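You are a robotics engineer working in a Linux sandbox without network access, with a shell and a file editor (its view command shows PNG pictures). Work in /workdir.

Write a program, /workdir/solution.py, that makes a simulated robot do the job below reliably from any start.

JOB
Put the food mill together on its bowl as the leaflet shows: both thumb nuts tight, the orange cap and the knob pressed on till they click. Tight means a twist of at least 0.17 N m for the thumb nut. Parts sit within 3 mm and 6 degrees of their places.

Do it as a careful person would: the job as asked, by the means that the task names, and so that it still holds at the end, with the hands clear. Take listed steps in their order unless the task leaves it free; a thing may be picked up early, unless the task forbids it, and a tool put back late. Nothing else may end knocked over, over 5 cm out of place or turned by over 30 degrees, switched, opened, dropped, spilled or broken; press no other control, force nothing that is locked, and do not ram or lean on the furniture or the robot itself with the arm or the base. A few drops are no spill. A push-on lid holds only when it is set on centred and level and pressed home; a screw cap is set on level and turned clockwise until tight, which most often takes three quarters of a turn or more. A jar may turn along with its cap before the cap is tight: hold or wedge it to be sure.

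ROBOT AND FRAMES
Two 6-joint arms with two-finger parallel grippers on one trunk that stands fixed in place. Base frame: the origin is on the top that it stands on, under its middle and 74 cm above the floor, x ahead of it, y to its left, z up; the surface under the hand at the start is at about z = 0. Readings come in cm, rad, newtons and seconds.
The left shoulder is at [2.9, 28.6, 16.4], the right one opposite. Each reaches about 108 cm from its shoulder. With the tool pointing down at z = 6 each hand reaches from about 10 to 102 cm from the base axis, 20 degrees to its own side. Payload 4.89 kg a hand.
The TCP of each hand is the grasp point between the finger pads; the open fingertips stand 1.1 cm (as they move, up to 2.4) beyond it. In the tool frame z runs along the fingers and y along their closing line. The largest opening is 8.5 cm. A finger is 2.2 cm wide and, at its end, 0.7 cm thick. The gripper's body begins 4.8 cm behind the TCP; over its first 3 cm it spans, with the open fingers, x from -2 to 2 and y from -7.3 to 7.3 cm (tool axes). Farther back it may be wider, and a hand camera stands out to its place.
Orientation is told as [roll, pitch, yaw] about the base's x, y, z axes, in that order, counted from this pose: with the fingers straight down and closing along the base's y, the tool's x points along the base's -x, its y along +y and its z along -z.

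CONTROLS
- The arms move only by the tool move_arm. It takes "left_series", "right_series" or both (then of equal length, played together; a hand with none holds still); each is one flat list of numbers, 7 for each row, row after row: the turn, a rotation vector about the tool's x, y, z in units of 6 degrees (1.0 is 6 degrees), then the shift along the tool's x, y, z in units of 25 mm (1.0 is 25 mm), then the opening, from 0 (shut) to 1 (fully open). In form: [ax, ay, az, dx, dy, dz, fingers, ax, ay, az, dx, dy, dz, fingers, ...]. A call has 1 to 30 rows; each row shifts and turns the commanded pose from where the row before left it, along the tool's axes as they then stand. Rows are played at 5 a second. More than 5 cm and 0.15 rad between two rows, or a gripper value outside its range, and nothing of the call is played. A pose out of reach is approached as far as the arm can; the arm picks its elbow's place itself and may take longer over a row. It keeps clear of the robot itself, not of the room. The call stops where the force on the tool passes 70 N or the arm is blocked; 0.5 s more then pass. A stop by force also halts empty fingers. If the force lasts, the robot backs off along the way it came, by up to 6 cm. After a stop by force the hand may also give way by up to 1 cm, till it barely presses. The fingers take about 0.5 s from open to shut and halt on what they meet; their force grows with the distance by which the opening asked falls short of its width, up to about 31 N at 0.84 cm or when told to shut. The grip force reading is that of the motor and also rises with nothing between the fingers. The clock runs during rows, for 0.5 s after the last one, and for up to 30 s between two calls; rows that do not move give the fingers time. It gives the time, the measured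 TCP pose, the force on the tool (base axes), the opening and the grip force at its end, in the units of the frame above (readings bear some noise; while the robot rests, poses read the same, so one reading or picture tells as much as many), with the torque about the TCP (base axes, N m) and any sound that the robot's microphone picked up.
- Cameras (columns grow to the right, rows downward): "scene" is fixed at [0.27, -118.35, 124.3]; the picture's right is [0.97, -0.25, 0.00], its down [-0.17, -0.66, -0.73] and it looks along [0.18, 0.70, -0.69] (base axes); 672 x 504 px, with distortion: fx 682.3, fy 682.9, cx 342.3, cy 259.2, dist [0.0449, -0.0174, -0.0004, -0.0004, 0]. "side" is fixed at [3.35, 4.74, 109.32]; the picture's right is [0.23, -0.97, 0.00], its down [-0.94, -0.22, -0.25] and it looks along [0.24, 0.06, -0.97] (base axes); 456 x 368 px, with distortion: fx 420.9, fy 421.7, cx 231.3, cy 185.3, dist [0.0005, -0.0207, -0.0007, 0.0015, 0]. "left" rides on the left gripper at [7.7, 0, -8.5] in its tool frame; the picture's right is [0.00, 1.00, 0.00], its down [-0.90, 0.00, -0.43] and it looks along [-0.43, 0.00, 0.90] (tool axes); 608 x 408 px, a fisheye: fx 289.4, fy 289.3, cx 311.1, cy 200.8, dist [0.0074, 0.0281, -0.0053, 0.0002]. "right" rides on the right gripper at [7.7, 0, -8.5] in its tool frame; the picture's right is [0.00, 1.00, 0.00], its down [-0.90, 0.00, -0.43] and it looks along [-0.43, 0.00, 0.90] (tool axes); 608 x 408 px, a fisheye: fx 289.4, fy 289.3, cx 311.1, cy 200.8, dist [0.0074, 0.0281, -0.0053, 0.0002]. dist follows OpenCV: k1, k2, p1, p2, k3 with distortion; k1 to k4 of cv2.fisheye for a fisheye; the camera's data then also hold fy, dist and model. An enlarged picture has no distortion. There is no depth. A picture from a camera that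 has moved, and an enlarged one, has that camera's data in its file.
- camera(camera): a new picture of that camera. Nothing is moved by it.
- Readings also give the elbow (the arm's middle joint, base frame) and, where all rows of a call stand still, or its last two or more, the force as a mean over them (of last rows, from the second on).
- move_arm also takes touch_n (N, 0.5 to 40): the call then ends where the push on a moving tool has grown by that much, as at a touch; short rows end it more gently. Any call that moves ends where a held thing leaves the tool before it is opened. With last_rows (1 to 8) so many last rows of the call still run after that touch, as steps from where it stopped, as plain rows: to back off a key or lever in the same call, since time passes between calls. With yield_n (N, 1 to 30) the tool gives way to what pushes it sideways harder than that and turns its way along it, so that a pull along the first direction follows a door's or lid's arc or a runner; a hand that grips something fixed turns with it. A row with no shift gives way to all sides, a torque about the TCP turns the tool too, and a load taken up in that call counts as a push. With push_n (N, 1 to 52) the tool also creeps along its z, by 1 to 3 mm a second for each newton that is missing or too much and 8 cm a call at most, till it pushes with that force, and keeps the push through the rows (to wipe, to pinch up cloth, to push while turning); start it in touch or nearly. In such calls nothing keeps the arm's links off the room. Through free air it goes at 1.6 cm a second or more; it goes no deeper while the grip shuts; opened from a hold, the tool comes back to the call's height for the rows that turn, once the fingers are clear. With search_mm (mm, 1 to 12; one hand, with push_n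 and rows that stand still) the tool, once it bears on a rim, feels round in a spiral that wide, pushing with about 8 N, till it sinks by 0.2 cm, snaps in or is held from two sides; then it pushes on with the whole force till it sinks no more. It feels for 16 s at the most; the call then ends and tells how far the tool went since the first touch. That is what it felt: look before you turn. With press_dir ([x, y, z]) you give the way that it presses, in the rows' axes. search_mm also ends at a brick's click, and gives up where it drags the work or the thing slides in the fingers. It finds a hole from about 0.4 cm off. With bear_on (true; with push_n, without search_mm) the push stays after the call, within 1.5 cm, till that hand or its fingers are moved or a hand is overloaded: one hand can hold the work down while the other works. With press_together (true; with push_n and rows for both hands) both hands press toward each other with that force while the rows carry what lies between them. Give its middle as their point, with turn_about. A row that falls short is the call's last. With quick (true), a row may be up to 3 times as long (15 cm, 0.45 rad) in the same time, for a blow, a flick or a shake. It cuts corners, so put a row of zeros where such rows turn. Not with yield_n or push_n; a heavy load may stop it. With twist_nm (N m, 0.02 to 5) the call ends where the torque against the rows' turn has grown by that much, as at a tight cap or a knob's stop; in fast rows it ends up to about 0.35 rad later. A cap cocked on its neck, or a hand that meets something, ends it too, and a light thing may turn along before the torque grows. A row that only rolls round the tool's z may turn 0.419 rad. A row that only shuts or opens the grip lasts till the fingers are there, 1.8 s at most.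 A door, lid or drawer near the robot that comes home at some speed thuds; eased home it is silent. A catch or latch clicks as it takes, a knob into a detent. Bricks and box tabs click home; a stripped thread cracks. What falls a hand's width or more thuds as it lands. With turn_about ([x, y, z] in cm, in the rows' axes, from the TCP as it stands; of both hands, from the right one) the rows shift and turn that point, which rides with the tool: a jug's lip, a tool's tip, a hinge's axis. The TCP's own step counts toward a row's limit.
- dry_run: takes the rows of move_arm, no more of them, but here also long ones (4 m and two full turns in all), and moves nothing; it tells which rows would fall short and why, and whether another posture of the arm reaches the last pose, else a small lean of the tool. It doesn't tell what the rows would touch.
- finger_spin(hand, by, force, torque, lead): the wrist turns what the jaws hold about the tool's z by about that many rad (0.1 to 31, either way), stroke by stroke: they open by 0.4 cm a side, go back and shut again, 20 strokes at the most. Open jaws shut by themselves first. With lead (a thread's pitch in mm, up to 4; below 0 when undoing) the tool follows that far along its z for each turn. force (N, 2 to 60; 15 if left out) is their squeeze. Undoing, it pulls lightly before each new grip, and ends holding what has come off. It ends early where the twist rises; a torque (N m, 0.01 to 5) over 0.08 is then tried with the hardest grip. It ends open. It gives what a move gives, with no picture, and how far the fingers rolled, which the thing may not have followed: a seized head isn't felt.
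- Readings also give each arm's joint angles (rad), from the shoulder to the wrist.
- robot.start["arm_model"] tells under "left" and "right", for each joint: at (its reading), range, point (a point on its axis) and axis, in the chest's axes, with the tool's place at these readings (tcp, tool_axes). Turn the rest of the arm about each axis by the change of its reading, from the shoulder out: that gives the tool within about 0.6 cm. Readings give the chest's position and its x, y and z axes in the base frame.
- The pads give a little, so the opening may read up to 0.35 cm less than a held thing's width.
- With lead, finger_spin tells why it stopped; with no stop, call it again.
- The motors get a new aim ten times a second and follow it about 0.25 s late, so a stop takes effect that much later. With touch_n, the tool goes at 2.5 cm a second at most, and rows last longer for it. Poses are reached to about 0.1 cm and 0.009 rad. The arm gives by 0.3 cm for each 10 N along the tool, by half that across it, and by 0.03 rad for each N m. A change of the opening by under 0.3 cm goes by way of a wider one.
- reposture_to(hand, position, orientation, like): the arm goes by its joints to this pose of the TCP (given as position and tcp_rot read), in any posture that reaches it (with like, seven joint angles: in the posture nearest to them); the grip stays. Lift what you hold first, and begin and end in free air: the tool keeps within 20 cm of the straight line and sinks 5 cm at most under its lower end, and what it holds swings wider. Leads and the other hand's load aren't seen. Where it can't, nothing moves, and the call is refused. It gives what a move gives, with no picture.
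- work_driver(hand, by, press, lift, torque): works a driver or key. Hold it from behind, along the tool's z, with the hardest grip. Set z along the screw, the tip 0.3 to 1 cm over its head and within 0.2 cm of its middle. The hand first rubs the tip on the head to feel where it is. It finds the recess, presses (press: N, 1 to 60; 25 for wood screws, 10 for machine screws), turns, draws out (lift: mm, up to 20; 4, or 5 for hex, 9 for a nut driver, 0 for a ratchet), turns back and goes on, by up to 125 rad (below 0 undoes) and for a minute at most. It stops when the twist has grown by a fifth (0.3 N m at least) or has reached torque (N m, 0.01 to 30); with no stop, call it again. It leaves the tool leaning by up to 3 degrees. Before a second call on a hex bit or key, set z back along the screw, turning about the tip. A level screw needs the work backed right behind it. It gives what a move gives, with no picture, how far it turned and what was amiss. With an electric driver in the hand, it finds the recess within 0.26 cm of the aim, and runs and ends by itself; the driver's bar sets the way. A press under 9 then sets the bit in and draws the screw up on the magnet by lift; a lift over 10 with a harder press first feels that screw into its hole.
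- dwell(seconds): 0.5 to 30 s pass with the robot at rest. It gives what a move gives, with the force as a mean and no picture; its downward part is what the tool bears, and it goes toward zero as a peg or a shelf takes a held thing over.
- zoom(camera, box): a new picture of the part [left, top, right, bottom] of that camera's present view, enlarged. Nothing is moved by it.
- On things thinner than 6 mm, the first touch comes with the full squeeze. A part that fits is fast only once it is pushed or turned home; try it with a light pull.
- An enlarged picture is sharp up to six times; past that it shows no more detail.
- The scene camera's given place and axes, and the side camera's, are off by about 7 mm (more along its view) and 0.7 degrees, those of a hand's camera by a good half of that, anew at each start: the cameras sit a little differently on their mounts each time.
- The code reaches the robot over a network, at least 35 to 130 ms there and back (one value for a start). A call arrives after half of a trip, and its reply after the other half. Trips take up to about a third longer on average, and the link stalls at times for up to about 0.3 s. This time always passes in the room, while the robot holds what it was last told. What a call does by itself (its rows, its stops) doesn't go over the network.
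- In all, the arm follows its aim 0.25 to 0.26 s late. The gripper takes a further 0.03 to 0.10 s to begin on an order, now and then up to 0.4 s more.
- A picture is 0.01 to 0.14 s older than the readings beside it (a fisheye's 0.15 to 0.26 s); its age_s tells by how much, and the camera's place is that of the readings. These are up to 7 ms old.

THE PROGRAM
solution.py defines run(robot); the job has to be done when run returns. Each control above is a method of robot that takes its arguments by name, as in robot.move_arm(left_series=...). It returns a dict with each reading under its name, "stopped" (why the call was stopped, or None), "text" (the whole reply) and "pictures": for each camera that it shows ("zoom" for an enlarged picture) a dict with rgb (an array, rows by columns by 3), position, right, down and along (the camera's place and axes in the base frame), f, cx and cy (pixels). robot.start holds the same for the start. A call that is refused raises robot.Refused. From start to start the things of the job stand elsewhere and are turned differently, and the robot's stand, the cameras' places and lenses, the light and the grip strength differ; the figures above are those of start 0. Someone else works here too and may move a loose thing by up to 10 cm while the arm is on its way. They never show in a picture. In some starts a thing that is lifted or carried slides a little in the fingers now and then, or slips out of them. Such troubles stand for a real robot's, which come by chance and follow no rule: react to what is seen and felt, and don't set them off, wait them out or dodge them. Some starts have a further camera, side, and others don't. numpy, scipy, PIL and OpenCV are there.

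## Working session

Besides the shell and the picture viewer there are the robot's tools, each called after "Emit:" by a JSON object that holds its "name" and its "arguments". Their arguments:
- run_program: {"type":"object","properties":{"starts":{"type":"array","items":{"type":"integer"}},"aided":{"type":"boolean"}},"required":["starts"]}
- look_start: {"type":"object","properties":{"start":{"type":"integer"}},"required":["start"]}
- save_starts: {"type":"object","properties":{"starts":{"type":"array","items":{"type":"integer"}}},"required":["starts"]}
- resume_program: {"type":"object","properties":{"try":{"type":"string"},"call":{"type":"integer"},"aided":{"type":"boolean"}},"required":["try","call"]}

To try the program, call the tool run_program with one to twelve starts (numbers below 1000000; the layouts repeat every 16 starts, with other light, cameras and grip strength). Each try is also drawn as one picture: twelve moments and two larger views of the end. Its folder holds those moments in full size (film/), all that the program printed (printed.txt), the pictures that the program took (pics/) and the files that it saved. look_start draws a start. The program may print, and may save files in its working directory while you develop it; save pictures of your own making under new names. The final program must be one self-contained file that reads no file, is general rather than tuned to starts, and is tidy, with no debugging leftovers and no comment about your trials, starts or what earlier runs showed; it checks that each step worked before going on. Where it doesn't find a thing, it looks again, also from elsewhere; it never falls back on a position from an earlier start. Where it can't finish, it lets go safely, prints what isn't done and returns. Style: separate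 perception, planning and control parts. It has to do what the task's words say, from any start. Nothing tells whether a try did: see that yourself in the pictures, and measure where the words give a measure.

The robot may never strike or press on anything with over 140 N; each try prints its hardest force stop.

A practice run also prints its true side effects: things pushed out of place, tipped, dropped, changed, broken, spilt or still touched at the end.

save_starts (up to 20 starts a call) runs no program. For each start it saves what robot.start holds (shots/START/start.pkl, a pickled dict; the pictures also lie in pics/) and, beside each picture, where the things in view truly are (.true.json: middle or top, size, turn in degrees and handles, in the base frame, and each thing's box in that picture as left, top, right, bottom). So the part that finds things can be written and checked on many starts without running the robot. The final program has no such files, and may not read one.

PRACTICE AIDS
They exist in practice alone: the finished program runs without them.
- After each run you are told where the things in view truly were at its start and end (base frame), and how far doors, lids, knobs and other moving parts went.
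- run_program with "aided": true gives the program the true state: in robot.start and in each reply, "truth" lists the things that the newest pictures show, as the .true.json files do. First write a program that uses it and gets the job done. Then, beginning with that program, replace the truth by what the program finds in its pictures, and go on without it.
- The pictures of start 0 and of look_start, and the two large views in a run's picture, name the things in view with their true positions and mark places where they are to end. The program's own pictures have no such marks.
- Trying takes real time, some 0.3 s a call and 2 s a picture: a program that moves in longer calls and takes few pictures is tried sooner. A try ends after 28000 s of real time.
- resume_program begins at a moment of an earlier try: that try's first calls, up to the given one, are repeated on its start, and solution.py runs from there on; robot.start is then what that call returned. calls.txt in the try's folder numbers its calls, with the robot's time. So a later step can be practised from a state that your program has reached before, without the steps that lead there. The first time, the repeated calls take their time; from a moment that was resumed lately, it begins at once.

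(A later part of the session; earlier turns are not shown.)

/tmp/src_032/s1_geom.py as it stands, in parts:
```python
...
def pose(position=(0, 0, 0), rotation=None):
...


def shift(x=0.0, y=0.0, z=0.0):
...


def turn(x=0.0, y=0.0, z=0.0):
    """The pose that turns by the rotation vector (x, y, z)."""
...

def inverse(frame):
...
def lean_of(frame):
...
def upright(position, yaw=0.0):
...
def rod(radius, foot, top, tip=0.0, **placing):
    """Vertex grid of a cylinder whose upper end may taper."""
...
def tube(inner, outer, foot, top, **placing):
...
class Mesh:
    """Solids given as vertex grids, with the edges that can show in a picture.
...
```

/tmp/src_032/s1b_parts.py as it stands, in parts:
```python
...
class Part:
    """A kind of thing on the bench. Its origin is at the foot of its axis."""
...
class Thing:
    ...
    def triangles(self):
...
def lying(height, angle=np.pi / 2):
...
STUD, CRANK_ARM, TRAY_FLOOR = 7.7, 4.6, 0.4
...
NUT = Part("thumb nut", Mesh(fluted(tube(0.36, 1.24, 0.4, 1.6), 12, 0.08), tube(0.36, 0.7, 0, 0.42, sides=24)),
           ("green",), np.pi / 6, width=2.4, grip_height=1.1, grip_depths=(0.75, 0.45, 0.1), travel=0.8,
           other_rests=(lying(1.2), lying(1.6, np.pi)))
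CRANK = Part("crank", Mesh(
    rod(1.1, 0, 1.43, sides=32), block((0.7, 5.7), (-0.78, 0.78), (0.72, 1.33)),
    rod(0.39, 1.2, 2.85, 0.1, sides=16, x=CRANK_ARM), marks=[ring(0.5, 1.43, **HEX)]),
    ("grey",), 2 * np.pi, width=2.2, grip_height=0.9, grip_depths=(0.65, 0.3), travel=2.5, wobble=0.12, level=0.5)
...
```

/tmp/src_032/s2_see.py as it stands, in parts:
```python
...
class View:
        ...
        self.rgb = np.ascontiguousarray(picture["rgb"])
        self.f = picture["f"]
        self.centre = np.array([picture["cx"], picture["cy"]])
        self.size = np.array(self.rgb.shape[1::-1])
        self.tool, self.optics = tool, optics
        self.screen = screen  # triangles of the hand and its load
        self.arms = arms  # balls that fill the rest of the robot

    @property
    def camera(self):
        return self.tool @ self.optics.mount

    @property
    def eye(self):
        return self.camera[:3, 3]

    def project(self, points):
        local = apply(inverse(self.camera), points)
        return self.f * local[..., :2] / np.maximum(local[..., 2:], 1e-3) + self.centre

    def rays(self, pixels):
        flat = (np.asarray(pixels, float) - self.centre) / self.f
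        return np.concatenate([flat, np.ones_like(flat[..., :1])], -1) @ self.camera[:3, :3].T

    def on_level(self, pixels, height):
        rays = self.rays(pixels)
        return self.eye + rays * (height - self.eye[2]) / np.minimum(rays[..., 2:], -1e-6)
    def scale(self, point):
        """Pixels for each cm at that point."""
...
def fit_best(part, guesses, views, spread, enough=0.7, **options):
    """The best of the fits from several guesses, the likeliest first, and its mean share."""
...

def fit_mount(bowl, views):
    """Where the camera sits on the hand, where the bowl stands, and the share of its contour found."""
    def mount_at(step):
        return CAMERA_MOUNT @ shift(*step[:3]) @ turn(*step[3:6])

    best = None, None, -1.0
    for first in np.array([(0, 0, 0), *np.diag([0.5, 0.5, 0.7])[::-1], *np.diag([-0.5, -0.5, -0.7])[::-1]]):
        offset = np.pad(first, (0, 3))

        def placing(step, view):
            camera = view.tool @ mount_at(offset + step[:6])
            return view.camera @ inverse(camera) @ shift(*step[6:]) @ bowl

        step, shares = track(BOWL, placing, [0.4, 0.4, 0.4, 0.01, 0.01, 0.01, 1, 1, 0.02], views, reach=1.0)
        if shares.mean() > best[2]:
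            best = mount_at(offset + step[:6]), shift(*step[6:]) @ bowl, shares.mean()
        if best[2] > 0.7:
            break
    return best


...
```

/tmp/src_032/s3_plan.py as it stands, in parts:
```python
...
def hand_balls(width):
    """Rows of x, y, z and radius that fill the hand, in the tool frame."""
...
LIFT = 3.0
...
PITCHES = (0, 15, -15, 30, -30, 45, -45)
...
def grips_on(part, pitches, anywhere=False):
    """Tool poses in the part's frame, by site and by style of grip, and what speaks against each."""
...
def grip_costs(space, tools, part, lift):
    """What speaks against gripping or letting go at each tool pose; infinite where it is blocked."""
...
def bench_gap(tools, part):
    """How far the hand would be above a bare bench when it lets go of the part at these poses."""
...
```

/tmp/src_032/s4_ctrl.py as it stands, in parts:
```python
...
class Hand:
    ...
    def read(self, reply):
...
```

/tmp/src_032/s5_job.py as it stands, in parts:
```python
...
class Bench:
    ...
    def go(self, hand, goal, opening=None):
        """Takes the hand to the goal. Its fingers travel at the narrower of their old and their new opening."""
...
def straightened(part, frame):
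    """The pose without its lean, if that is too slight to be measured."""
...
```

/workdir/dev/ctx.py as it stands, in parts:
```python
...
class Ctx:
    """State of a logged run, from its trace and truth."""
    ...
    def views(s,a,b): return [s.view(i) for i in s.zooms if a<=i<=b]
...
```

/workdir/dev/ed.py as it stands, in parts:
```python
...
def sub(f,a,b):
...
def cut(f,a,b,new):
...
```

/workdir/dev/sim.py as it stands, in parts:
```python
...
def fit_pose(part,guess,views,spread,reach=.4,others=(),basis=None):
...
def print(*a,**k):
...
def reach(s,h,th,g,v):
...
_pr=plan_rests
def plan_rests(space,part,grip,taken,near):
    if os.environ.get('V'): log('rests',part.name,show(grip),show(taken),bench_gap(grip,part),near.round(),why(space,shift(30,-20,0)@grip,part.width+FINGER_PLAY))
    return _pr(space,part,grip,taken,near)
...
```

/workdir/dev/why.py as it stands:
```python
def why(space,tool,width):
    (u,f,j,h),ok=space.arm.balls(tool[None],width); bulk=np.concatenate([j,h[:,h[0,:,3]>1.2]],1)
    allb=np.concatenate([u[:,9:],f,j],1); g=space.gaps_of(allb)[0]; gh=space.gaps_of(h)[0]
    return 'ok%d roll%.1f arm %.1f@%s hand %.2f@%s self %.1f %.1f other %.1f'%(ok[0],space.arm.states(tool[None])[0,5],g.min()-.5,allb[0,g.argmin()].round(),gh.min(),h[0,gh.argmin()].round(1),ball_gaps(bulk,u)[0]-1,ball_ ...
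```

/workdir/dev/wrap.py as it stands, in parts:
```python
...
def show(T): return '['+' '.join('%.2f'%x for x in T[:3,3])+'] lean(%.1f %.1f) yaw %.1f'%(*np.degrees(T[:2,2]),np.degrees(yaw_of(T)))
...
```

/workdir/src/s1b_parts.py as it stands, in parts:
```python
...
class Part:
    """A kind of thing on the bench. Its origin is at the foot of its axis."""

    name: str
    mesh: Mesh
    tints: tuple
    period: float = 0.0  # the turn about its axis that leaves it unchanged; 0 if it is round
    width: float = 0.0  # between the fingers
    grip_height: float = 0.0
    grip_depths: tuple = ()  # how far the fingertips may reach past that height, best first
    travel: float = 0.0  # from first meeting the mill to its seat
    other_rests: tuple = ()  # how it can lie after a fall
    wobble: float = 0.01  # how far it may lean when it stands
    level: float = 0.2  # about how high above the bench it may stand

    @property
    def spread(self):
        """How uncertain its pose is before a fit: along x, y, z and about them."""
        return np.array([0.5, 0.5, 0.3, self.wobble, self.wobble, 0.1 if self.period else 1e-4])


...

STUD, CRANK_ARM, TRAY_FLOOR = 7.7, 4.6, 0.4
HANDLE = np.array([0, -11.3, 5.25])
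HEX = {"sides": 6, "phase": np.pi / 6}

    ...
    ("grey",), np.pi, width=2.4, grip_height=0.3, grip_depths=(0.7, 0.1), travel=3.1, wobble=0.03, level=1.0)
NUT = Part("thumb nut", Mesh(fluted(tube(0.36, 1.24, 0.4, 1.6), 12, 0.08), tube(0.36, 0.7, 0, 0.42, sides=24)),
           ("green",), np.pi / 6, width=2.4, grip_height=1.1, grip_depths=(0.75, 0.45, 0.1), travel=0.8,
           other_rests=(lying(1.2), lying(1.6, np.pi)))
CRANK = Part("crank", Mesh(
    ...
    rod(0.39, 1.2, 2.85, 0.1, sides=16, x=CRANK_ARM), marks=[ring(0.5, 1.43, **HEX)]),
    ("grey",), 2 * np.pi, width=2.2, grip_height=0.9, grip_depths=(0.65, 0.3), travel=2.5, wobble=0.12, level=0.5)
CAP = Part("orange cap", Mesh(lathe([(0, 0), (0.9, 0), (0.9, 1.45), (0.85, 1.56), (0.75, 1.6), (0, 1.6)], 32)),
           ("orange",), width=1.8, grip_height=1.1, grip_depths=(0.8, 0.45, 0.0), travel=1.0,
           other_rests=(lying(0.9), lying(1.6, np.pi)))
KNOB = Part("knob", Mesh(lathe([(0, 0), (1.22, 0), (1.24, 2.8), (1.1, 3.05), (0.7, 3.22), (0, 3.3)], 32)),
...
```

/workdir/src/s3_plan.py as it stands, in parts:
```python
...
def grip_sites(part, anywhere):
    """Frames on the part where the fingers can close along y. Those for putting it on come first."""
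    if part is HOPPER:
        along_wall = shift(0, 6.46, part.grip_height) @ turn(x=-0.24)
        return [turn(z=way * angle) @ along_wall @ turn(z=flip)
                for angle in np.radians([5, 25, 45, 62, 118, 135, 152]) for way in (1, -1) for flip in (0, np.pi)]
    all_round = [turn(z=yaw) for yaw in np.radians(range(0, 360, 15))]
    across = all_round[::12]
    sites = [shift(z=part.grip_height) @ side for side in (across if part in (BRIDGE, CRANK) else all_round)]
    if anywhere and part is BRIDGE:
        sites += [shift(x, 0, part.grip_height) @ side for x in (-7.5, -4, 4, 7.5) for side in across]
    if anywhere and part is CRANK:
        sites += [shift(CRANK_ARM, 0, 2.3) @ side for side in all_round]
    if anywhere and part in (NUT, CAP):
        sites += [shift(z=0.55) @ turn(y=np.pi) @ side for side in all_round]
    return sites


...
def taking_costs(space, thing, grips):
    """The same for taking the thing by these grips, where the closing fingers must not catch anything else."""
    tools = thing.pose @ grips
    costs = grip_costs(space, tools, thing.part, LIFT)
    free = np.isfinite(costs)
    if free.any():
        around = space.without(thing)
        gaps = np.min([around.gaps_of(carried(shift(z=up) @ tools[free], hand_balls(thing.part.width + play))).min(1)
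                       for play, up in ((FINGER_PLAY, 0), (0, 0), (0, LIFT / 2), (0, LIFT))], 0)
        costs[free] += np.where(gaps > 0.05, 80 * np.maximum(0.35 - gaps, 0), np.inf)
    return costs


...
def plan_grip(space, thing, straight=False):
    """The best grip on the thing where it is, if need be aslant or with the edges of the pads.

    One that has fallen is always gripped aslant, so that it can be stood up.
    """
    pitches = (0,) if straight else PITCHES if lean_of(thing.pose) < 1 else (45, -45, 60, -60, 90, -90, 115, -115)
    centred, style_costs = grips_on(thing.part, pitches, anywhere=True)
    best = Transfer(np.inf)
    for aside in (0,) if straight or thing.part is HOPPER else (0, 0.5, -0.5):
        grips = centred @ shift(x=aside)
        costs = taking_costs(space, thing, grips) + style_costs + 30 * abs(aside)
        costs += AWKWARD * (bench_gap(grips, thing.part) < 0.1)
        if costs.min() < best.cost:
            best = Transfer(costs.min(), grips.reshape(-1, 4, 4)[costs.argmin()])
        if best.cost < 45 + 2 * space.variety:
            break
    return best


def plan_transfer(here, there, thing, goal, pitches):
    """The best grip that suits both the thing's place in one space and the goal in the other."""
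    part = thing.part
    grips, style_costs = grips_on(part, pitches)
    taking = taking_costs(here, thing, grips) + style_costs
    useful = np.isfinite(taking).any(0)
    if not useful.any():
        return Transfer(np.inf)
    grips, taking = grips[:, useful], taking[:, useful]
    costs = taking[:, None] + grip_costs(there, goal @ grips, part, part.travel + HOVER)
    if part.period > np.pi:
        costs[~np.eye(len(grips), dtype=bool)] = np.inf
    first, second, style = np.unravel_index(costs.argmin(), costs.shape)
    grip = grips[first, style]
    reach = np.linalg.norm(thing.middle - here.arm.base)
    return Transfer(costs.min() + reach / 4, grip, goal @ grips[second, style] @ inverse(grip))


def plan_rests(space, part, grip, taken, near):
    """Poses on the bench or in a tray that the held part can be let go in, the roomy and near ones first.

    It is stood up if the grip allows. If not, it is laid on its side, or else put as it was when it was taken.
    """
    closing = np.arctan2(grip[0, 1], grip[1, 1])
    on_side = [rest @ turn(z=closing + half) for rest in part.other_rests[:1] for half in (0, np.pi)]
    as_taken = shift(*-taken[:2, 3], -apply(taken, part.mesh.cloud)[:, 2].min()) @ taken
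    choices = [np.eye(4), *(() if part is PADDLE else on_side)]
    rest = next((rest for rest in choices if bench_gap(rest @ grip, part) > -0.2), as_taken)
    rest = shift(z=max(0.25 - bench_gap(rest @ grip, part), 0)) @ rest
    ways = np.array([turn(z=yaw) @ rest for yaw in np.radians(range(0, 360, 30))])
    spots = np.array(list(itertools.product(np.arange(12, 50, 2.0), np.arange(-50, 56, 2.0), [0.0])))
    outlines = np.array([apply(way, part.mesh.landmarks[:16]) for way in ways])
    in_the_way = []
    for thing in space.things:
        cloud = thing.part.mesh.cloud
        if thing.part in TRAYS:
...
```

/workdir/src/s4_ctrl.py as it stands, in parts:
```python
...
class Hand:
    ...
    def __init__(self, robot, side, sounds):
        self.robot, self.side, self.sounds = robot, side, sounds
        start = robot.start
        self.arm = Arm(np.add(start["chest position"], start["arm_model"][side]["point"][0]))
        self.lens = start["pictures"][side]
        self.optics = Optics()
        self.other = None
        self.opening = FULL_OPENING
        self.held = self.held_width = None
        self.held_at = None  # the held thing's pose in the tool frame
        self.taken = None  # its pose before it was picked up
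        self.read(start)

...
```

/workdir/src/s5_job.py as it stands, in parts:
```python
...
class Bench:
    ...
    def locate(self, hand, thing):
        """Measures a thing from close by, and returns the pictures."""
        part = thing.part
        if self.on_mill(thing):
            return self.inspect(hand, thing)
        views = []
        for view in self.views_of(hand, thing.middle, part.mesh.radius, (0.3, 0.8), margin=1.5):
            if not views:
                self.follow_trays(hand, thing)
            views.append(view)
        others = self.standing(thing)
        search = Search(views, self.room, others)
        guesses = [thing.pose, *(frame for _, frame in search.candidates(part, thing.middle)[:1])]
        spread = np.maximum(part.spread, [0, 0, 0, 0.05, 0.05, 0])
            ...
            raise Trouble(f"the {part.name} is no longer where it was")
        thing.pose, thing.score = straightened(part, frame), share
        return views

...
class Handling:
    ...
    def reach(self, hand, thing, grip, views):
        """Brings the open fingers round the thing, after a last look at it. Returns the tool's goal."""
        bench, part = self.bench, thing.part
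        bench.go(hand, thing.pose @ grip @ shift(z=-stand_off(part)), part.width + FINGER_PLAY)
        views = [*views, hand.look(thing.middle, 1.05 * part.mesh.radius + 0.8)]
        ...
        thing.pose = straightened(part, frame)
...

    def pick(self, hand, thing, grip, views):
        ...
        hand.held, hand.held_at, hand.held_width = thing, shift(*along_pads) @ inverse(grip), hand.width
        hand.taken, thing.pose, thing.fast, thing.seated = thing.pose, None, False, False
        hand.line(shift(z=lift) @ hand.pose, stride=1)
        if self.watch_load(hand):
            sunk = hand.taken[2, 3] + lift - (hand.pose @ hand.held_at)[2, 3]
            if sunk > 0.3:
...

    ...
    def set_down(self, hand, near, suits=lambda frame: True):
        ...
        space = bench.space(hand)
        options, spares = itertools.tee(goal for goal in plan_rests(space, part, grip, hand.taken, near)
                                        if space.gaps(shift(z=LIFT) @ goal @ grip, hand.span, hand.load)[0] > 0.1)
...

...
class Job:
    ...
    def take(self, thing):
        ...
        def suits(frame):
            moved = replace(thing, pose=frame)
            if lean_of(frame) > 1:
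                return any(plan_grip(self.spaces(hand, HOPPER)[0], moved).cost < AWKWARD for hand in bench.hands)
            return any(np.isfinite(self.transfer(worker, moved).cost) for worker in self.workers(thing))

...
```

View /workdir/v/p.png

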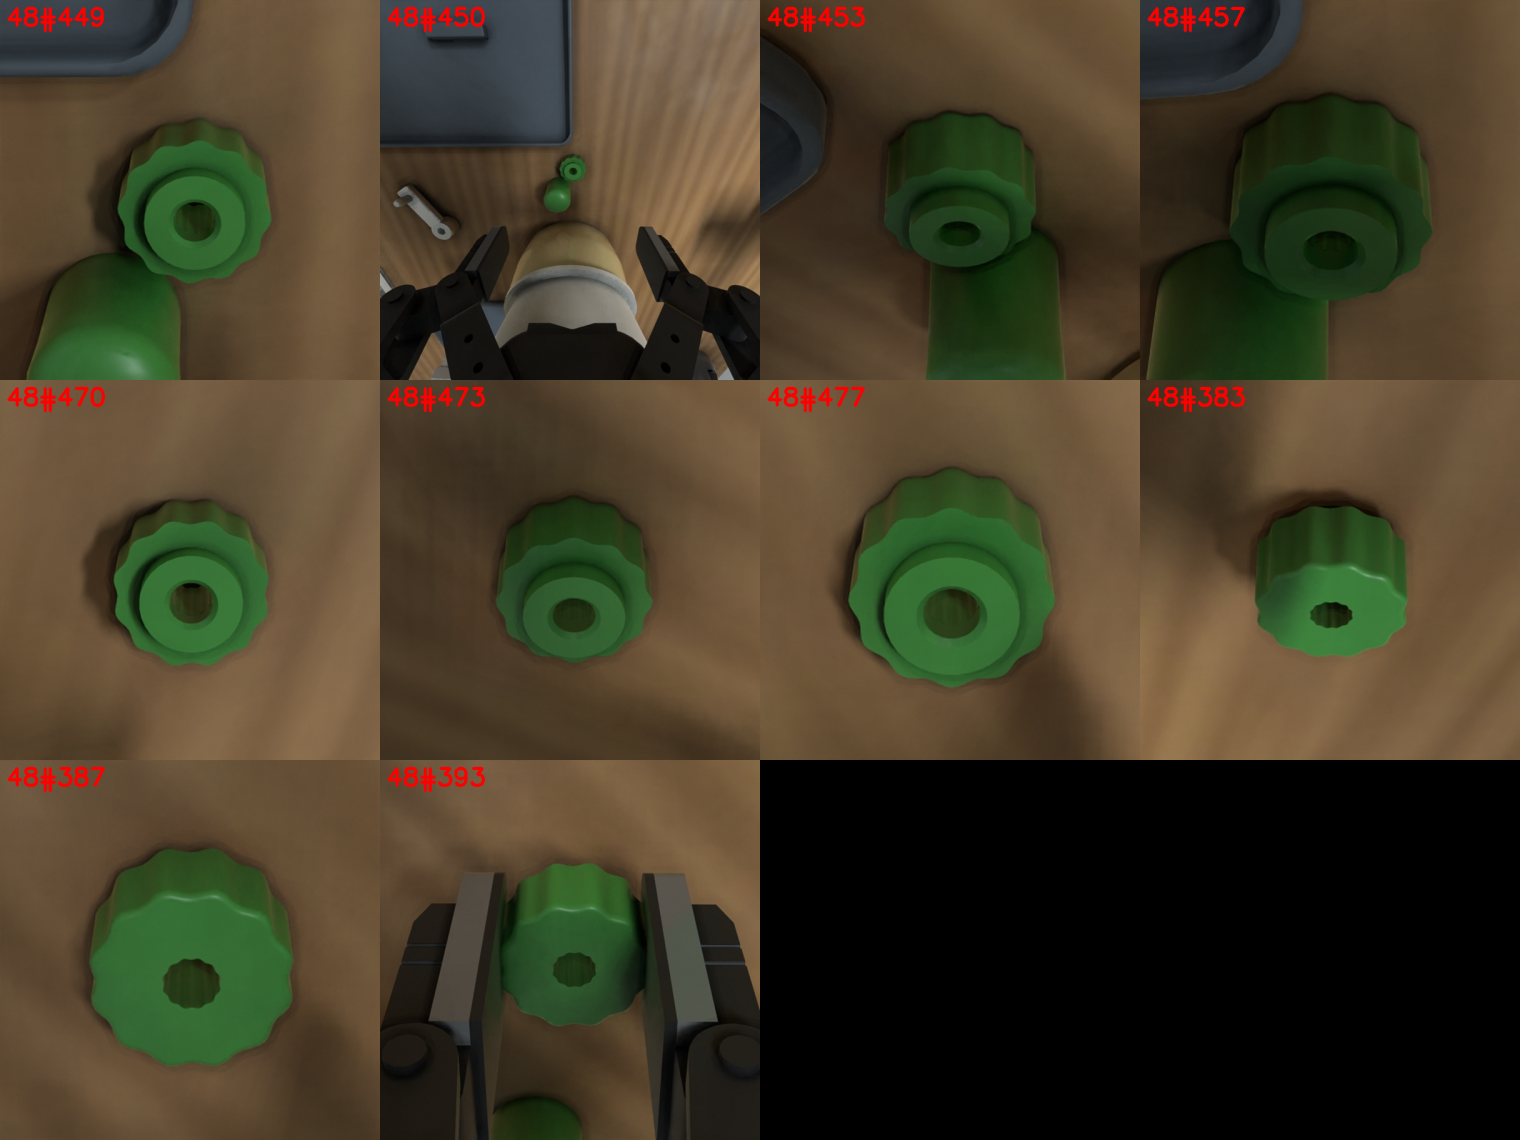

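```bash
cd /workdir; cat dev/traces.py | cut -c1-300; cat dev/ed.py; cat > dev/q.py <<'E'
exec(open('/workdir/dev/ctx.py').read())
def ringshare(r,z,frame,views):
    p=Part('ring',Mesh(rod(r,z-0.01,z,sides=32)),('green',))
    f,sh=fit_pose(p,frame,views,[0.03,0.03,0.05,1e-3,1e-3,1e-3],0.1)
    return sh,(inverse(frame)@f)[:3,3]
c=Ctx(32,48)
for a,b,xy in((449,453,(27,-3.27,-0.37)),(470,473,(17.93,-4.02,-0.38))):
    vs=[v for v in c.views(a,b) if v.scale(np.array(xy))>60]
    f,sh=fit_best(NUT,[upright(xy,y) for y in (0,.17,.34)],vs,NUT.spread,1.0); print(show(f),sh,len(vs))
    for r in (0.7,0.75,0.78,0.8,0.82,0.85,0.9): print(r,*ringshare(r,2.0,f,vs))
E
OMP_NUM_THREADS=1 python3 dev/q.py
```

```text
def F(h): return 'F%s'%np.round(REC.last[h.side+'_wrist_force'],1)
traced(Bench,'calibrate',lambda b,h,v:err(inverse(CAMERA_MOUNT)@h.optics.mount)+' '+thing_state(b.bowl))
traced(Bench,'take_stock',lambda b,*a:'room %.1f %.1f %.1f\n    '%(b.room.back,b.room.left,b.room.right)+'\n    '.join(thing_state(t) for t in b.things+b.trays),True)
traced(Bench,'locate',lambda b,h,t:thing_state(t))
traced(Bench,'glance',lambda b,h,p,**k:thing_state(b.hopper))
traced(Bench,'refit',lambda b,t,*a,**k:t.part.name+' was '+vs_truth(t.part,t.pose))
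traced(Bench,'follow_trays',lambda b,*a:' | '.join(vs_truth(t.part,t.pose).split('yaw',1)[-1] for t in b.trays))
traced(Bench,'follow_crank',lambda b,*a:thing_state(b.crank))
traced(Bench,'inspect',lambda b,h,*ts:' | '.join(thing_state(t) for t in {b.hopper,*ts}))
traced(Handling,'pick',lambda s,h,t,*a:load_state(h),True)
traced(Handling,'watch_load',lambda h:load_state(h))
traced(Handling,'set_down',None,True)
traced(Job,'choose_layout',lambda j:'%s %.0f'%(j.holder.side,np.degrees(j.mill_yaw)))
traced(Job,'put_on',None,True)
traced(Job,'hold_handle',lambda j:'w%.2f %s %s'%(j.holder.width,F(j.holder),thing_state(j.bench.hopper)))
traced(Job,'line_up',lambda j,h,g:load_state(h))
traced(Job,'insert',lambda j,h,g:load_state(h))
traced(Job,'thread_takes')
traced(Job,'press_on',None,True)
traced(Job,'return_to')
traced(Job,'free_hands',None,True)
traced(Job,'check',lambda j,h,*ts:' | '.join(err(inverse(t.host.pose@t.seat)@t.pose) for t in ts))
traced(Hand,'feel_down',lambda h,*a,**k:'z%.2f %s '%(h.pose[2,3],F(h))+(show(h.pose@h.held_at) if h.held else '')+' '+' '.join(h.sounds))
traced(Hand,'press',lambda h,*a,**k:'z%.2f %s '%(h.pose[2,3],F(h))+' '.join(h.sounds))
traced(Hand,'spin',lambda h,*a,**k:'z%.2f %s'%(h.pose[2,3],REC.last.get('fingers rolled')))
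G='src/s1_geom.py'; T='src/s1b_parts.py'; S='src/s2_see.py'; P='src/s3_plan.py'; C='src/s4_ctrl.py'; J='src/s5_job.py'
def sub(f,a,b):
    s=open(f).read(); assert s.count(a)==1,(f,a,s.count(a)); open(f,'w').write(s.replace(a,b))
def cut(f,a,b,new):
    s=open(f).read(); assert s.count(a)==1,(f,a,s.count(a)); i=s.index(a); j=s.index(b,i+1) if b else len(s); open(f,'w').write(s[:i]+new+s[j:])
[27.005 -3.256 -0.376] lean(-1.0 -1.2) yaw -5.4 0.6866750959058083 2
0.7 [0.348 0.445] [-0.008 -0.075 -0.034]
0.75 [0.426 0.559] [ 0.016 -0.034 -0.015]
0.78 [0.577 0.838] [ 0.005  0.005 -0.022]
0.8 [0.856 0.856] [ 0.009  0.024 -0.027]
0.82 [0.704 0.68 ] [ 0.015  0.041 -0.012]
0.85 [0.655 0.496] [ 0.012 -0.075  0.056]
0.9 [0.438 0.568] [-0.003 -0.049  0.121]
[17.937 -4.019 -0.383] lean(-0.8 -0.1) yaw 0.4 0.6236596796131462 2
0.7 [0.196 0.388] [-0.105 -0.036  0.023]
0.75 [0.404 0.436] [ 0.054 -0.01  -0.096]
0.78 [0.484 0.593] [ 0.031  0.004 -0.046]
0.8 [0.83  0.517] [ 0.006 -0.022  0.011]
0.82 [0.697 0.647] [ 0.006 -0.012  0.041]
0.85 [0.54  0.573] [0.023 0.007 0.069]
0.9 [0.506 0.368] [ 0.084 -0.053  0.018]
```

```bash
cd /workdir; cat > /tmp/e.py <<'E'
exec(open('dev/ed.py').read())
sub(T,'''    other_rests: tuple = ()  # how it can lie after a fall
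''','''    other_rests: tuple = ()  # how it can lie after a fall
    underside: tuple = ()  # if it looks much the same upside down: the radius of a ring there, and its body's middle
''')
sub(T,'''    @property
    def raised(self):''','''    @property
    def fallen(self):
        return lean_of(self.pose) > 1

    @property
    def form(self):
        """The part as the fingers have to take it."""
        return CRANK_BY_ITS_ENDS if self.part is CRANK and self.fallen else self.part

    @property
    def raised(self):''')
sub(T,"tube(0.36, 0.7, 0, 0.42, sides=24)","tube(0.36, 0.8, 0, 0.42, sides=24)")
sub(T,"other_rests=(lying(1.2), lying(1.6, np.pi)))","other_rests=(lying(1.2), lying(1.6, np.pi)), underside=(0.8, 1.0))")
sub(T,"travel=2.5, wobble=0.12, level=0.5)\n","""travel=2.5, wobble=0.12, level=0.5,
    other_rests=tuple(lying(1.1, CRANK_DROOP) @ turn(x=way * np.pi / 2) for way in (1, -1)))
CRANK_BY_ITS_ENDS = replace(CRANK, width=6.8, grip_height=0.8, grip_depths=(0.0,))
""")
sub(T,"STUD, CRANK_ARM, TRAY_FLOOR = 7.7, 4.6, 0.4\n","STUD, CRANK_ARM, TRAY_FLOOR = 7.7, 4.6, 0.4\nCRANK_DROOP = 0.056  # how the crank's arm slopes when it lies on its side\n")
sub(T,"other_rests=(lying(0.9), lying(1.6, np.pi)))","other_rests=(lying(0.9),), underside=(0.33, 0.8))")
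sub(S,'''def fit_mount(bowl, views):''','''def which_way_up(part, frame, views):
    """The pose of a part that stands on one of its ends. It is upside down if its underside's ring shows on top."""
    radius, middle = part.underside
    over = lying(2 * middle, np.pi)
    upturned = frame if frame[2, 2] < 0 else frame @ over
    rim = replace(part, mesh=Mesh(rod(radius, 0, 0.01, sides=32)))
    shares = fit_pose(rim, upturned, views, [0.03, 0.03, 0.05, 1e-3, 1e-3, 1e-3], 0.1)[1]
    return upturned if shares.mean() > 0.45 else upturned @ over


def fit_mount(bowl, views):''')
sub(J,'''        thing.pose, thing.score = straightened(part, frame), share
''','''        if part.underside and abs(frame[2, 2]) > 0.9:
            frame = which_way_up(part, frame, views)
        thing.pose, thing.score = straightened(part, frame), share
''')
sub(P,'''    all_round = [turn(z=yaw) for yaw in np.radians(range(0, 360, 15))]
''','''    if part is CRANK_BY_ITS_ENDS:
        return [shift(part.mesh.middle[0], 0, part.grip_height) @ turn(z=way * np.pi / 2 + droop)
                for way in (1, -1) for droop in (CRANK_DROOP, -CRANK_DROOP)]
    all_round = [turn(z=yaw) for yaw in np.radians(range(0, 360, 15))]
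''')
sub(P,'''    tools = thing.pose @ grips
    costs = grip_costs(space, tools, thing.part, LIFT)''','''    tools, part = thing.pose @ grips, thing.form
    costs = grip_costs(space, tools, part, LIFT)''')
sub(P,"hand_balls(thing.part.width + play)","hand_balls(part.width + play)")
sub(P,'''    pitches = (0,) if straight else PITCHES if lean_of(thing.pose) < 1 else (45, -45, 60, -60, 90, -90, 115, -115)
    centred, style_costs = grips_on(thing.part, pitches, anywhere=True)''','''    pitches = (0,) if straight else (45, -45, 60, -60, 90, -90, 115, -115) if thing.fallen else PITCHES
    centred, style_costs = grips_on(thing.form, pitches, anywhere=True)''')
sub(P,"bench_gap(grips, thing.part) < 0.1","bench_gap(grips, thing.form) < 0.1")
cut(P,"def plan_rests(","    rest = next(",'''def plan_rests(space, taken, grip, near):
    """Poses on the bench or in a tray that a held thing can be let go in, the roomy and near ones first.

    It is stood up if the grip allows. If not, a round one is laid on its side, or else put as it was when taken.
    """
    part, closing = taken.form, np.arctan2(grip[0, 1], grip[1, 1])
    on_side = [rest @ turn(z=closing + half) for rest in part.other_rests[:1] for half in (0, np.pi)]
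    as_taken = shift(*-taken.pose[:2, 3], -taken.triangles[..., 2].min()) @ taken.pose
    choices = [np.eye(4), *(on_side if part.period < 1 else ())]
''')
sub(C,"self.taken = None  # its pose before it was picked up","self.taken = None  # a copy of the held thing as it was before it was picked up")
sub(J,'''        bench, part = self.bench, thing.part
        bench.go(hand, thing.pose @ grip''','''        bench, part = self.bench, thing.form
        bench.go(hand, thing.pose @ grip''')
sub(J,'''        part = thing.part
        tool = self.reach(''','''        part = thing.form
        tool = self.reach(''')
sub(J,"hand.taken, thing.pose, thing.fast, thing.seated = thing.pose, None, False, False","hand.taken, thing.pose, thing.fast, thing.seated = replace(thing), None, False, False")
sub(J,"sunk = hand.taken[2, 3] +","sunk = hand.taken.pose[2, 3] +")
sub(J,"plan_rests(space, part, grip, hand.taken, near)","plan_rests(space, hand.taken, grip, near)")
sub(J,"            if lean_of(frame) > 1:\n","            if moved.fallen:\n")
E
python3 /tmp/e.py; cat dev/sim.py | cut -c1-330; grep -B1 -A3 "P: \|HIT" /tmp/r1.txt | cut -c1-200 | head -70
```

```text
"""Kinematic stand-in for the robot with perfect perception, to test the planner and the logic."""
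exec(open('/workdir/dev/plan1.py').read().split('if __name__')[0]); exec(open('/workdir/dev/why.py').read())
import traceback,os
NL=int(os.environ.get('NL',14))
class W: pass
def near(part,frame):
    m=apply(frame,part.mesh.middle); c=[t for t in W.true if t.part is part]
    t=min(c,key=lambda t:np.linalg.norm(t.middle-m)); return t,np.linalg.norm(t.middle-m)
def like(t,guess):
    """true pose, with the symmetry nearest to the guess"""
    p=t.part.period or 0.02; ks=[t.pose@turn(z=k) for k in np.arange(0,6.28,p)]
    return min(ks,key=lambda f:np.abs(f-guess).sum())
def noisy(f,part,s=0.04): return shift(*W.rng.normal(size=3)*s)@f
def fit_pose(part,guess,views,spread,reach=.4,others=(),basis=None):
    t,d=near(part,guess)
    return (noisy(like(t,guess),part),np.full(len(views),.8)) if d<1.3 else (guess,np.full(len(views),.1))
def fit_mount(bowl,views): return CAMERA_MOUNT,W.true[0].pose.copy(),.8
class Search:
    def __init__(s,views,room,known=(),floor=0): s.known=list(known); s.floor=floor
    def candidates(s,part,n): return [(.8,noisy(t.pose,part)) for t in W.true if t.part is part and np.linalg.norm(t.middle-n)<3]
    def agreement(s,*a): return .9
    def find(s,things,near_=None):
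        used=[near(k.part,k.pose)[0] for k in s.known]
        for th in things:
            c=[t for t in W.true if t.part is th.part and t not in used and t.raised==(s.floor>0)]
            th.pose=noisy(c[0].pose,th.part,.12) if c else None; used+=c[:1]
Room.measure=lambda s,v:s.__dict__.update(back=W.room.back,left=W.room.left,leaflet=W.room.leaflet)
Optics.balance=lambda s,v:None
class V: pass
def look(h,point,radius,pause=.5,at_load=False):
    v=V(); v.tool=h.pose; v.eye=(h.pose@CAMERA_MOUNT)[:3,3]; v.optics=h.optics; W.pics+=1; W.calls+=1+bool(pause); return v
Hand.look=look
def log(*a): W.out.append(' '.join(map(str,a)))
def print(*a,**k):
    if k: return __builtins__.print(*a,**k)
    log('P:',*a)
def tspace(h,skip=()):
    return Space(h.arm,W.room,[t for t in W.true if t not in skip and t not in W.held.values()],np.concatenate(h.other.balls))
def drop_spot(t,centre,reach,rest):
    others=np.concatenate([apply(o.pose,o.part.mesh.cloud) for o in W.true if o is not t]); 
    solid=np.concatenate([(lambda c:c[c[:,2]>.55] if o.part in TRAYS else c[c[:,2]<5 if t.part.mesh.high[2]<4 else c[:,2]<99])(apply(o.pose,o.part.mesh.cloud)) for o in W.true if o is not t])
    tree=cKDTree(solid[:,:2])
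    for k in range(3000):
        p=centre[:2]+W.rng.uniform(-1,1,2)*(reach+k/200); f=upright([*p,0],W.rng.uniform(0,6.28))@rest; c=apply(f,t.part.mesh.cloud[::5])
        if tree.query(c[:,:2])[0].min()>1.0 and c[:,0].max()<W.room.back-22 and c[:,0].min()>10 and c[:,1].min()>-45 and c[:,1].max()<W.room.left-5:
            for o in W.true[-2:]:
                if (np.abs(apply(inverse(o.pose),f[:3,3])[:2])<o.part.mesh.high[:2]).all(): f=shift(z=.4)@f
            return f
    return t.pose
def floor_of(h,t):
    """height of the held thing's origin at which it touches"""
    job=W.job; b=job.bench; th=h.held or W.nut
    host=near(th.host.part,th.host.pose)[0] if th.host.pose is not None else None
    if host is not None:
        seat=host.pose@th.seat
        if np.linalg.norm(seat[:2,3]-t.pose[:2,3])<.6: return seat[2,3]+(.55 if t.part is NUT else 0)
    return t.pose[2,3]-apply(t.pose,t.part.mesh.cloud)[:,2].min()
def play(h,tools,**o):
    W.calls+=-(-len(tools)//30); W.rows+=len(tools); b=W.job.bench
    for a,c in zip([h.pose,*tools],tools):
        s=inverse(a)@c
        assert np.linalg.norm(s[:3,3])<5 and np.linalg.norm(turn_vector(s))<(.419 if np.linalg.norm(turn_vector(s)[:2])<.01 else .15),'row too long'
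    t=W.held.get(h); caller=traceback.extract_stack(limit=4); names=[f.name for f in caller]
    if abs(h.opening-h.width)>.01:
        if h.opening>h.width or not t and h not in W.grips:
            W.held.pop(h,None); W.grips.pop(h,None); t=None; h.width=max(h.opening,0); 
            if h.opening<.1:
                for x in W.true[:-2]:
                    q=apply(inverse(h.pose)@x.pose,x.part.mesh.cloud); m=(abs(q[:,0])<1.1)&(abs(q[:,1])<W.last.get(h,4)/2)&(q[:,2]<fingertip(x.part.width))&(q[:,2]>-3)
                    if m.sum()>1:
                        h.width=max(np.ptp(q[m,1]),.3)
                        if 'hold_handle' in names: W.grips[h]=x
                        else:
                            x.pose=h.pose@shift(y=-(q[m,1].max()+q[m,1].min())/2)@inverse(h.pose)@x.pose
                            t=W.held[h]=x; W.at[h]=inverse(h.pose)@x.pose; W.slip[h]=W.rng.random()<W.pslip
                        break
            W.last[h]=h.width
    stopped=None; poses=[]
    if 'push_n' in o:
        if not t: b.sounds.append('snap')
        h.pose=tools[-1]; 
        if t: t.pose=h.pose@W.at[h]; W.threaded=True
        return None
    if 'thread_takes' in names: return 'touch'
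    if 'feel_down' in names and not t: return 'touch'
    for tool in tools:
        if t:
            t.pose=tool@W.at[h]
            if 'feel_down' in names and t.pose[2,3]<(z:=floor_of(h,t)):
                tool=shift(z=z-t.pose[2,3])@tool; t.pose=tool@W.at[h]; stopped='touch'
        poses.append(tool)
        if stopped: break
    if len(tools)>3 or 'line' in names:
        sp=tspace(h); g=sp.gaps(np.array(poses),h.width,apply(W.at[h],t.part.mesh.landmarks) if t and 'follow' in names else None)
        if g.min()<(0 if 'follow' in names else -.2): log('HIT %.1f'%g.min(),names[:3],h.side,why(sp,poses[g.argmin()],h.width))
    h.pose=shift(*W.rng.normal(size=3)*.03)@poses[-1] if np.abs(poses[-1]-h.pose).max()>1e-6 and not stopped else poses[-1]
    if t: t.pose=h.pose@W.at[h]
    if t and W.slip[h] and W.rng.random()<.5 and ('pick' in names or 'follow' in names) and 'set_opening' not in names:
        rests=[np.eye(4),*t.part.other_rests]; k=W.rng.integers(len(rests)); log('slip',t.part.name,k)
        t.pose=drop_spot(t,t.middle,5,rests[k]); del W.held[h]; h.width=0; h.check_grip({})
    return stopped
Hand.play=play
def spin(h,by,torque):
    t=W.held.pop(h,None) or near(NUT,h.pose)[0]; t.pose[2,3]=12.8; h.width=h.opening=3.55; W.calls+=1
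    g=tspace(h,[t]).gaps(h.arm.tools(np.array([[*h.pose[:3,3],0,0,r] for r in SPIN_ROLLS])),3.6)
    if g.min()<-.3: log('spin gap %.1f'%g.min())
    return True
Hand.spin=spin
_reach=Handling.reach
def reach(s,h,th,g,v):
    if W.rng.random()<W.pmove and not s.bench.on_mill(th):
        t=near(th.part,th.pose)[0]
        if lean_of(t.pose)<.2: t.pose=drop_spot(t,t.middle,7,np.eye(4)); log('moved',t.part.name)
    return _reach(s,h,th,g,v)
Handling.reach=reach
_pg=plan_grip
def plan_grip(space,thing,straight=False):
    r=_pg(space,thing,straight); pitches=(0,) if straight else None
    if os.environ.get('V')=='2' and not np.isfinite(r.cost):
        g,_=grips_on(thing.part,pitches or (PITCHES if lean_of(thing.pose)<1 else (45,-45,60,-60,90,-90,115,-115)),True); tl=(thing.pose@g).reshape(-1,4,4)
        gp=np.min([space.gaps(tl@shift(z=-k),thing.part.width+FINGER_PLAY) for k in (0,stand_off(thing.part))],0); k=gp.argmax()
        log('nogrip',show(thing.pose),'%.2f'%gp[k],why(space,tl[k],thing.part.width+FINGER_PLAY))
    return r
_pr=plan_rests
def plan_rests(space,part,grip,taken,near):
    if os.environ.get('V'): log('rests',part.name,show(grip),show(taken),bench_gap(grip,part),near.round(),why(space,shift(30,-20,0)@grip,part.width+FINGER_PLAY))
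    return _pr(space,part,grip,taken,near)
_route=plan_route
def plan_route(*a):
    t=time.time()
    try: return _route(*a)
    except Trouble as e:
        log('route:',e,[f.name for f in traceback.extract_stack(limit=5)][:3],why(a[0],a[1],a[3]),'->',why(a[0],a[2],a[3])); raise
    finally:
        if time.time()-t>4: log('slow route %.0f'%(time.time()-t))
_pv=plan_viewpoint
def plan_viewpoint(space,start,point,*a):
    try: return _pv(space,start,point,*a)
    except Trouble:
        log('view:',point.round(),space.arm.base,[f.name for f in traceback.extract_stack(limit=5)][:3],[show(h.pose) for h in W.job.bench.hands]); raise
def scatter(rng):
    small=[t for t in W.true[3:11] if t.part is not BRIDGE]; placed=[t for t in W.true if t not in small and t is not W.true[0]]
    for t in [W.true[0],*small]:
        rims=cKDTree(np.concatenate([(lambda c:c[c[:,2]>.55])(apply(o.pose,o.part.mesh.cloud)) for o in placed if o.part in TRAYS])[:,:2])
        rest=cKDTree(np.concatenate([apply(o.pose,o.part.mesh.cloud) for o in placed if o.part not in TRAYS])[:,:2])
        for k in range(5000):
            p=rng.uniform([19,2],[38,18]) if t.part is BOWL else rng.uniform([11,-37],[W.room.back-13,23])
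            f=upright([*p,0],rng.uniform(0,6.28))@(shift(z=.066)@turn(y=.12) if t.part is CRANK else np.eye(4)); c=apply(f,t.part.mesh.cloud)
            l=apply(inverse(W.room.leaflet),c); inside=[(np.abs(apply(inverse(o.pose),f[:3,3])[:2])<o.part.mesh.high[:2]).all() for o in W.true[-2:]]
            if inside[0] or ((l[:,0]>-3)&(abs(l[:,1])<25)).any() or ((c[:,0]<10.5)&(abs(c[:,1])<7.5)).any(): continue
            if t.part is BOWL and (inside[1] or c[:,0].max()>W.room.back-28): continue
            if rims.query(c[:,:2])[0].min()>(2 if t.part is BOWL else .15) and rest.query(c[:,:2])[0].min()>2.5 and np.linalg.norm(p-W.true[0].pose[:2,3])>6*(t.part is not BOWL): break
        t.pose=shift(z=.4*inside[1])@f; placed.append(t)
def simulate(s,seed,pslip,pmove):
    global RANDOM
    RANDOM=np.random.default_rng(0)
    src=fake(s); W.true=src.bench.things+src.bench.trays; W.room=src.bench.room; W.room.right=-60
    W.rng=np.random.default_rng(seed*100+s); W.out=[]; W.held={}; W.grips={}; W.at={}; W.slip={}; W.last={}; W.pics=W.calls=W.rows=0; W.pslip,W.pmove=pslip,pmove
    if s>=100: scatter(np.random.default_rng(s))
    elif pmove and W.rng.random()<.3: W.true[0].pose=drop_spot(W.true[0],W.true[0].middle,7,np.eye(4)); log('bowl',W.true[0].middle.round())
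    rb=src.bench.left.robot; job=W.job=Job(rb); t0=time.time(); _J=globals()['Job']
    globals()['Job']=lambda r:job
    try: run(rb)
    except Exception: log(traceback.format_exc()[-700:])
    globals()['Job']=_J
    __builtins__.print('== %d/%d calls %d pics %d rows %d cpu %.0f %s %.0f'%(s,seed,W.calls,W.pics,W.rows,time.time()-t0,job.holder and job.holder.side,np.degrees(job.mill_yaw or 0)),*[l[:420] for l in W.out if 'assembled' not in l][:NL],W.out[-1][:80] if len(W.out)>NL else '',sep='\n  ',flush=True)
if __name__=='__main__':
    seed,ps,pm=int(sys.argv[1]),float(sys.argv[2]),float(sys.argv[3])
    for s in sys.argv[4:]: simulate(int(s),seed,ps,pm)
  view: [ 14. -36.   1.] [ 5.98 41.99 16.39] ['bring', 'take', 'locate'] ['[26.966 36.991 29.976] lean(0.0 0.0) yaw 180.0', '[27.000 -36.989 29.962] lean(0.0 0.0) yaw 180.0']
  P: thumb nut: there is no room to look from
  P: thumb nut: it cannot be gripped
  
== 104/1 calls 542 pics 146 rows 2108 cpu 62 left 275
  route: there is no room for the arm where it is to go ['put_on', 'make_way', 'park'] ok1 roll-1.2 arm 0.9@[ 1. 10. 33.  5.] hand 2.56@[19.8 14.5 13.   0.4] self 8.8 4.3 other 7.2 -> ok1 roll0.4 arm 
--
  view: [ 15. -37.   1.] [ 6.02 41.99 16.41] ['bring', 'take', 'locate'] ['[27.016 36.975 29.995] lean(0.0 0.0) yaw 180.0', '[27.006 -37.005 30.032] lean(0.0 0.0) yaw 180.0']
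  P: thumb nut: there is no room to look from
  view: [ 15. -37.   1.] [ 6.02 41.99 16.41] ['bring', 'take', 'locate'] ['[26.993 36.914 29.980] lean(0.0 0.0) yaw 180.0', '[26.985 -36.933 29.966] lean(0.0 0.0) yaw 180.0']
  P: thumb nut: there is no room to look from
  view: [ 15. -37.   1.] [ 6.02 41.99 16.41] ['bring', 'take', 'locate'] ['[27.024 36.929 29.993] lean(0.0 0.0) yaw 180.0', '[26.934 -36.994 30.010] lean(0.0 0.0) yaw 180.0']
  P: thumb nut: there is no room to look from
  view: [ 15. -37.   1.] [ 6.02 41.99 16.41] ['bring', 'take', 'locate'] ['[26.964 36.978 29.969] lean(0.0 0.0) yaw 180.0', '[27.015 -37.001 29.991] lean(0.0 0.0) yaw 180.0']
  P: thumb nut: there is no room to look from
  P: thumb nut: it cannot be gripped
  view: [ 15. -37.   1.] [ 6.02 41.99 16.41] ['bring', 'take', 'locate'] ['[27.001 36.989 29.982] lean(0.0 0.0) yaw 180.0', '[27.008 -37.056 29.982] lean(0.0 0.0) yaw 180.0']
  P: thumb nut: there is no room to look from
  view: [ 15. -37.   1.] [ 6.02 41.99 16.41] ['bring', 'take', 'locate'] ['[27.013 37.000 29.927] lean(0.0 0.0) yaw 180.0', '[26.972 -36.994 29.994] lean(0.0 0.0) yaw 180.0']
  P: thumb nut: there is no room to look from
  P: Stopped: gave up on the thumb nut.
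  P: Not done: thumb nut, crank, orange cap, knob.
== 107/1 calls 520 pics 146 rows 1991 cpu 64 left 135
  slow route 10
  slow route 10
--
== 108/1 calls 543 pics 148 rows 2171 cpu 91 left 160
  HIT -0.5 ['run', 'get_bearings', 'line'] left ok1 roll-0.0 arm 2.5@[ 2. 28. 30.  5.] hand -0.50@[50.1 27.2 41.5  3.2] self 25.1 10.8 other 17.5
  slow route 14
  slow route 35
  
== 109/1 calls 494 pics 158 rows 1937 cpu 66 right 32
  P: thumb nut: it cannot be gripped
  P: thumb nut: it cannot be gripped
  P: thumb nut: it cannot be gripped
  P: thumb nut: it cannot be gripped
  P: thumb nut: it cannot be gripped
  P: thumb nut: it cannot be gripped
  P: thumb nut: it cannot be gripped
  P: Stopped: gave up on the thumb nut.
  P: Not done: thumb nut, thumb nut, crank, orange cap, knob.
  
== 110/1 calls 1080 pics 269 rows 4595 cpu 952 right 45
  P: thumb nut: it cannot be gripped
  P: thumb nut: it cannot be gripped
  P: thumb nut: it cannot be gripped
  P: thumb nut: it cannot be gripped
  P: thumb nut: it cannot be gripped
  P: thumb nut: it cannot be gripped
  P: thumb nut: it cannot be gripped
  P: Stopped: gave up on the thumb nut.
  P: Not done: thumb nut, crank, orange cap, knob.
  
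== 111/1 calls 524 pics 144 rows 2070 cpu 61 left 135
  slow route 6
--
== 112/1 calls 574 pics 152 rows 2443 cpu 72 right 32
  HIT -0.5 ['hover', 'go', 'follow'] right ok1 roll-0.3 arm 2.5@[ -5. -32.  30.   5.] hand 3.00@[ 11.3 -31.7   7.6   0.4] self 2.9 5.0 other 33.4
  
== 113/1 calls 501 pics 142 rows 1856 cpu 45 left 135
  
--
  view: [ 12. -37.   2.] [ 5.99 41.99 16.4 ] ['bring', 'take', 'locate'] ['[29.378 8.531 26.019] lean(12.6 12.6) yaw -135.0', '[27.007 -36.999 30.008] lean(0.0 0.0) yaw 180.0']
  P: knob: there is no room to look from
  view: [ 12. -37.   2.] [ 5.99 41.99 16.4 ] ['bring', 'take', 'locate'] ['[26.973 37.021 30.011] lean(0.0 0.0) yaw 180.0', '[27.088 -37.078 30.048] lean(0.0 0.0) yaw 180.0']
  P: knob: there is no room to look from
  view: [ 12. -37.   2.] [ 5.99 41.99 16.4 ] ['bring', 'take', 'locate'] ['[26.980 37.041 29.990] lean(0.0 0.0) yaw 180.0', '[26.976 -37.007 29.998] lean(0.0 0.0) yaw 180.0']
  P: knob: there is no room to look from
  view: [ 12. -37.   2.] [ 5.99 41.99 16.4 ] ['bring', 'take', 'locate'] ['[27.029 36.990 29.997] lean(0.0 0.0) yaw 180.0', '[27.015 -36.955 30.038] lean(0.0 0.0) yaw 180.0']
  P: knob: there is no room to look from
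```

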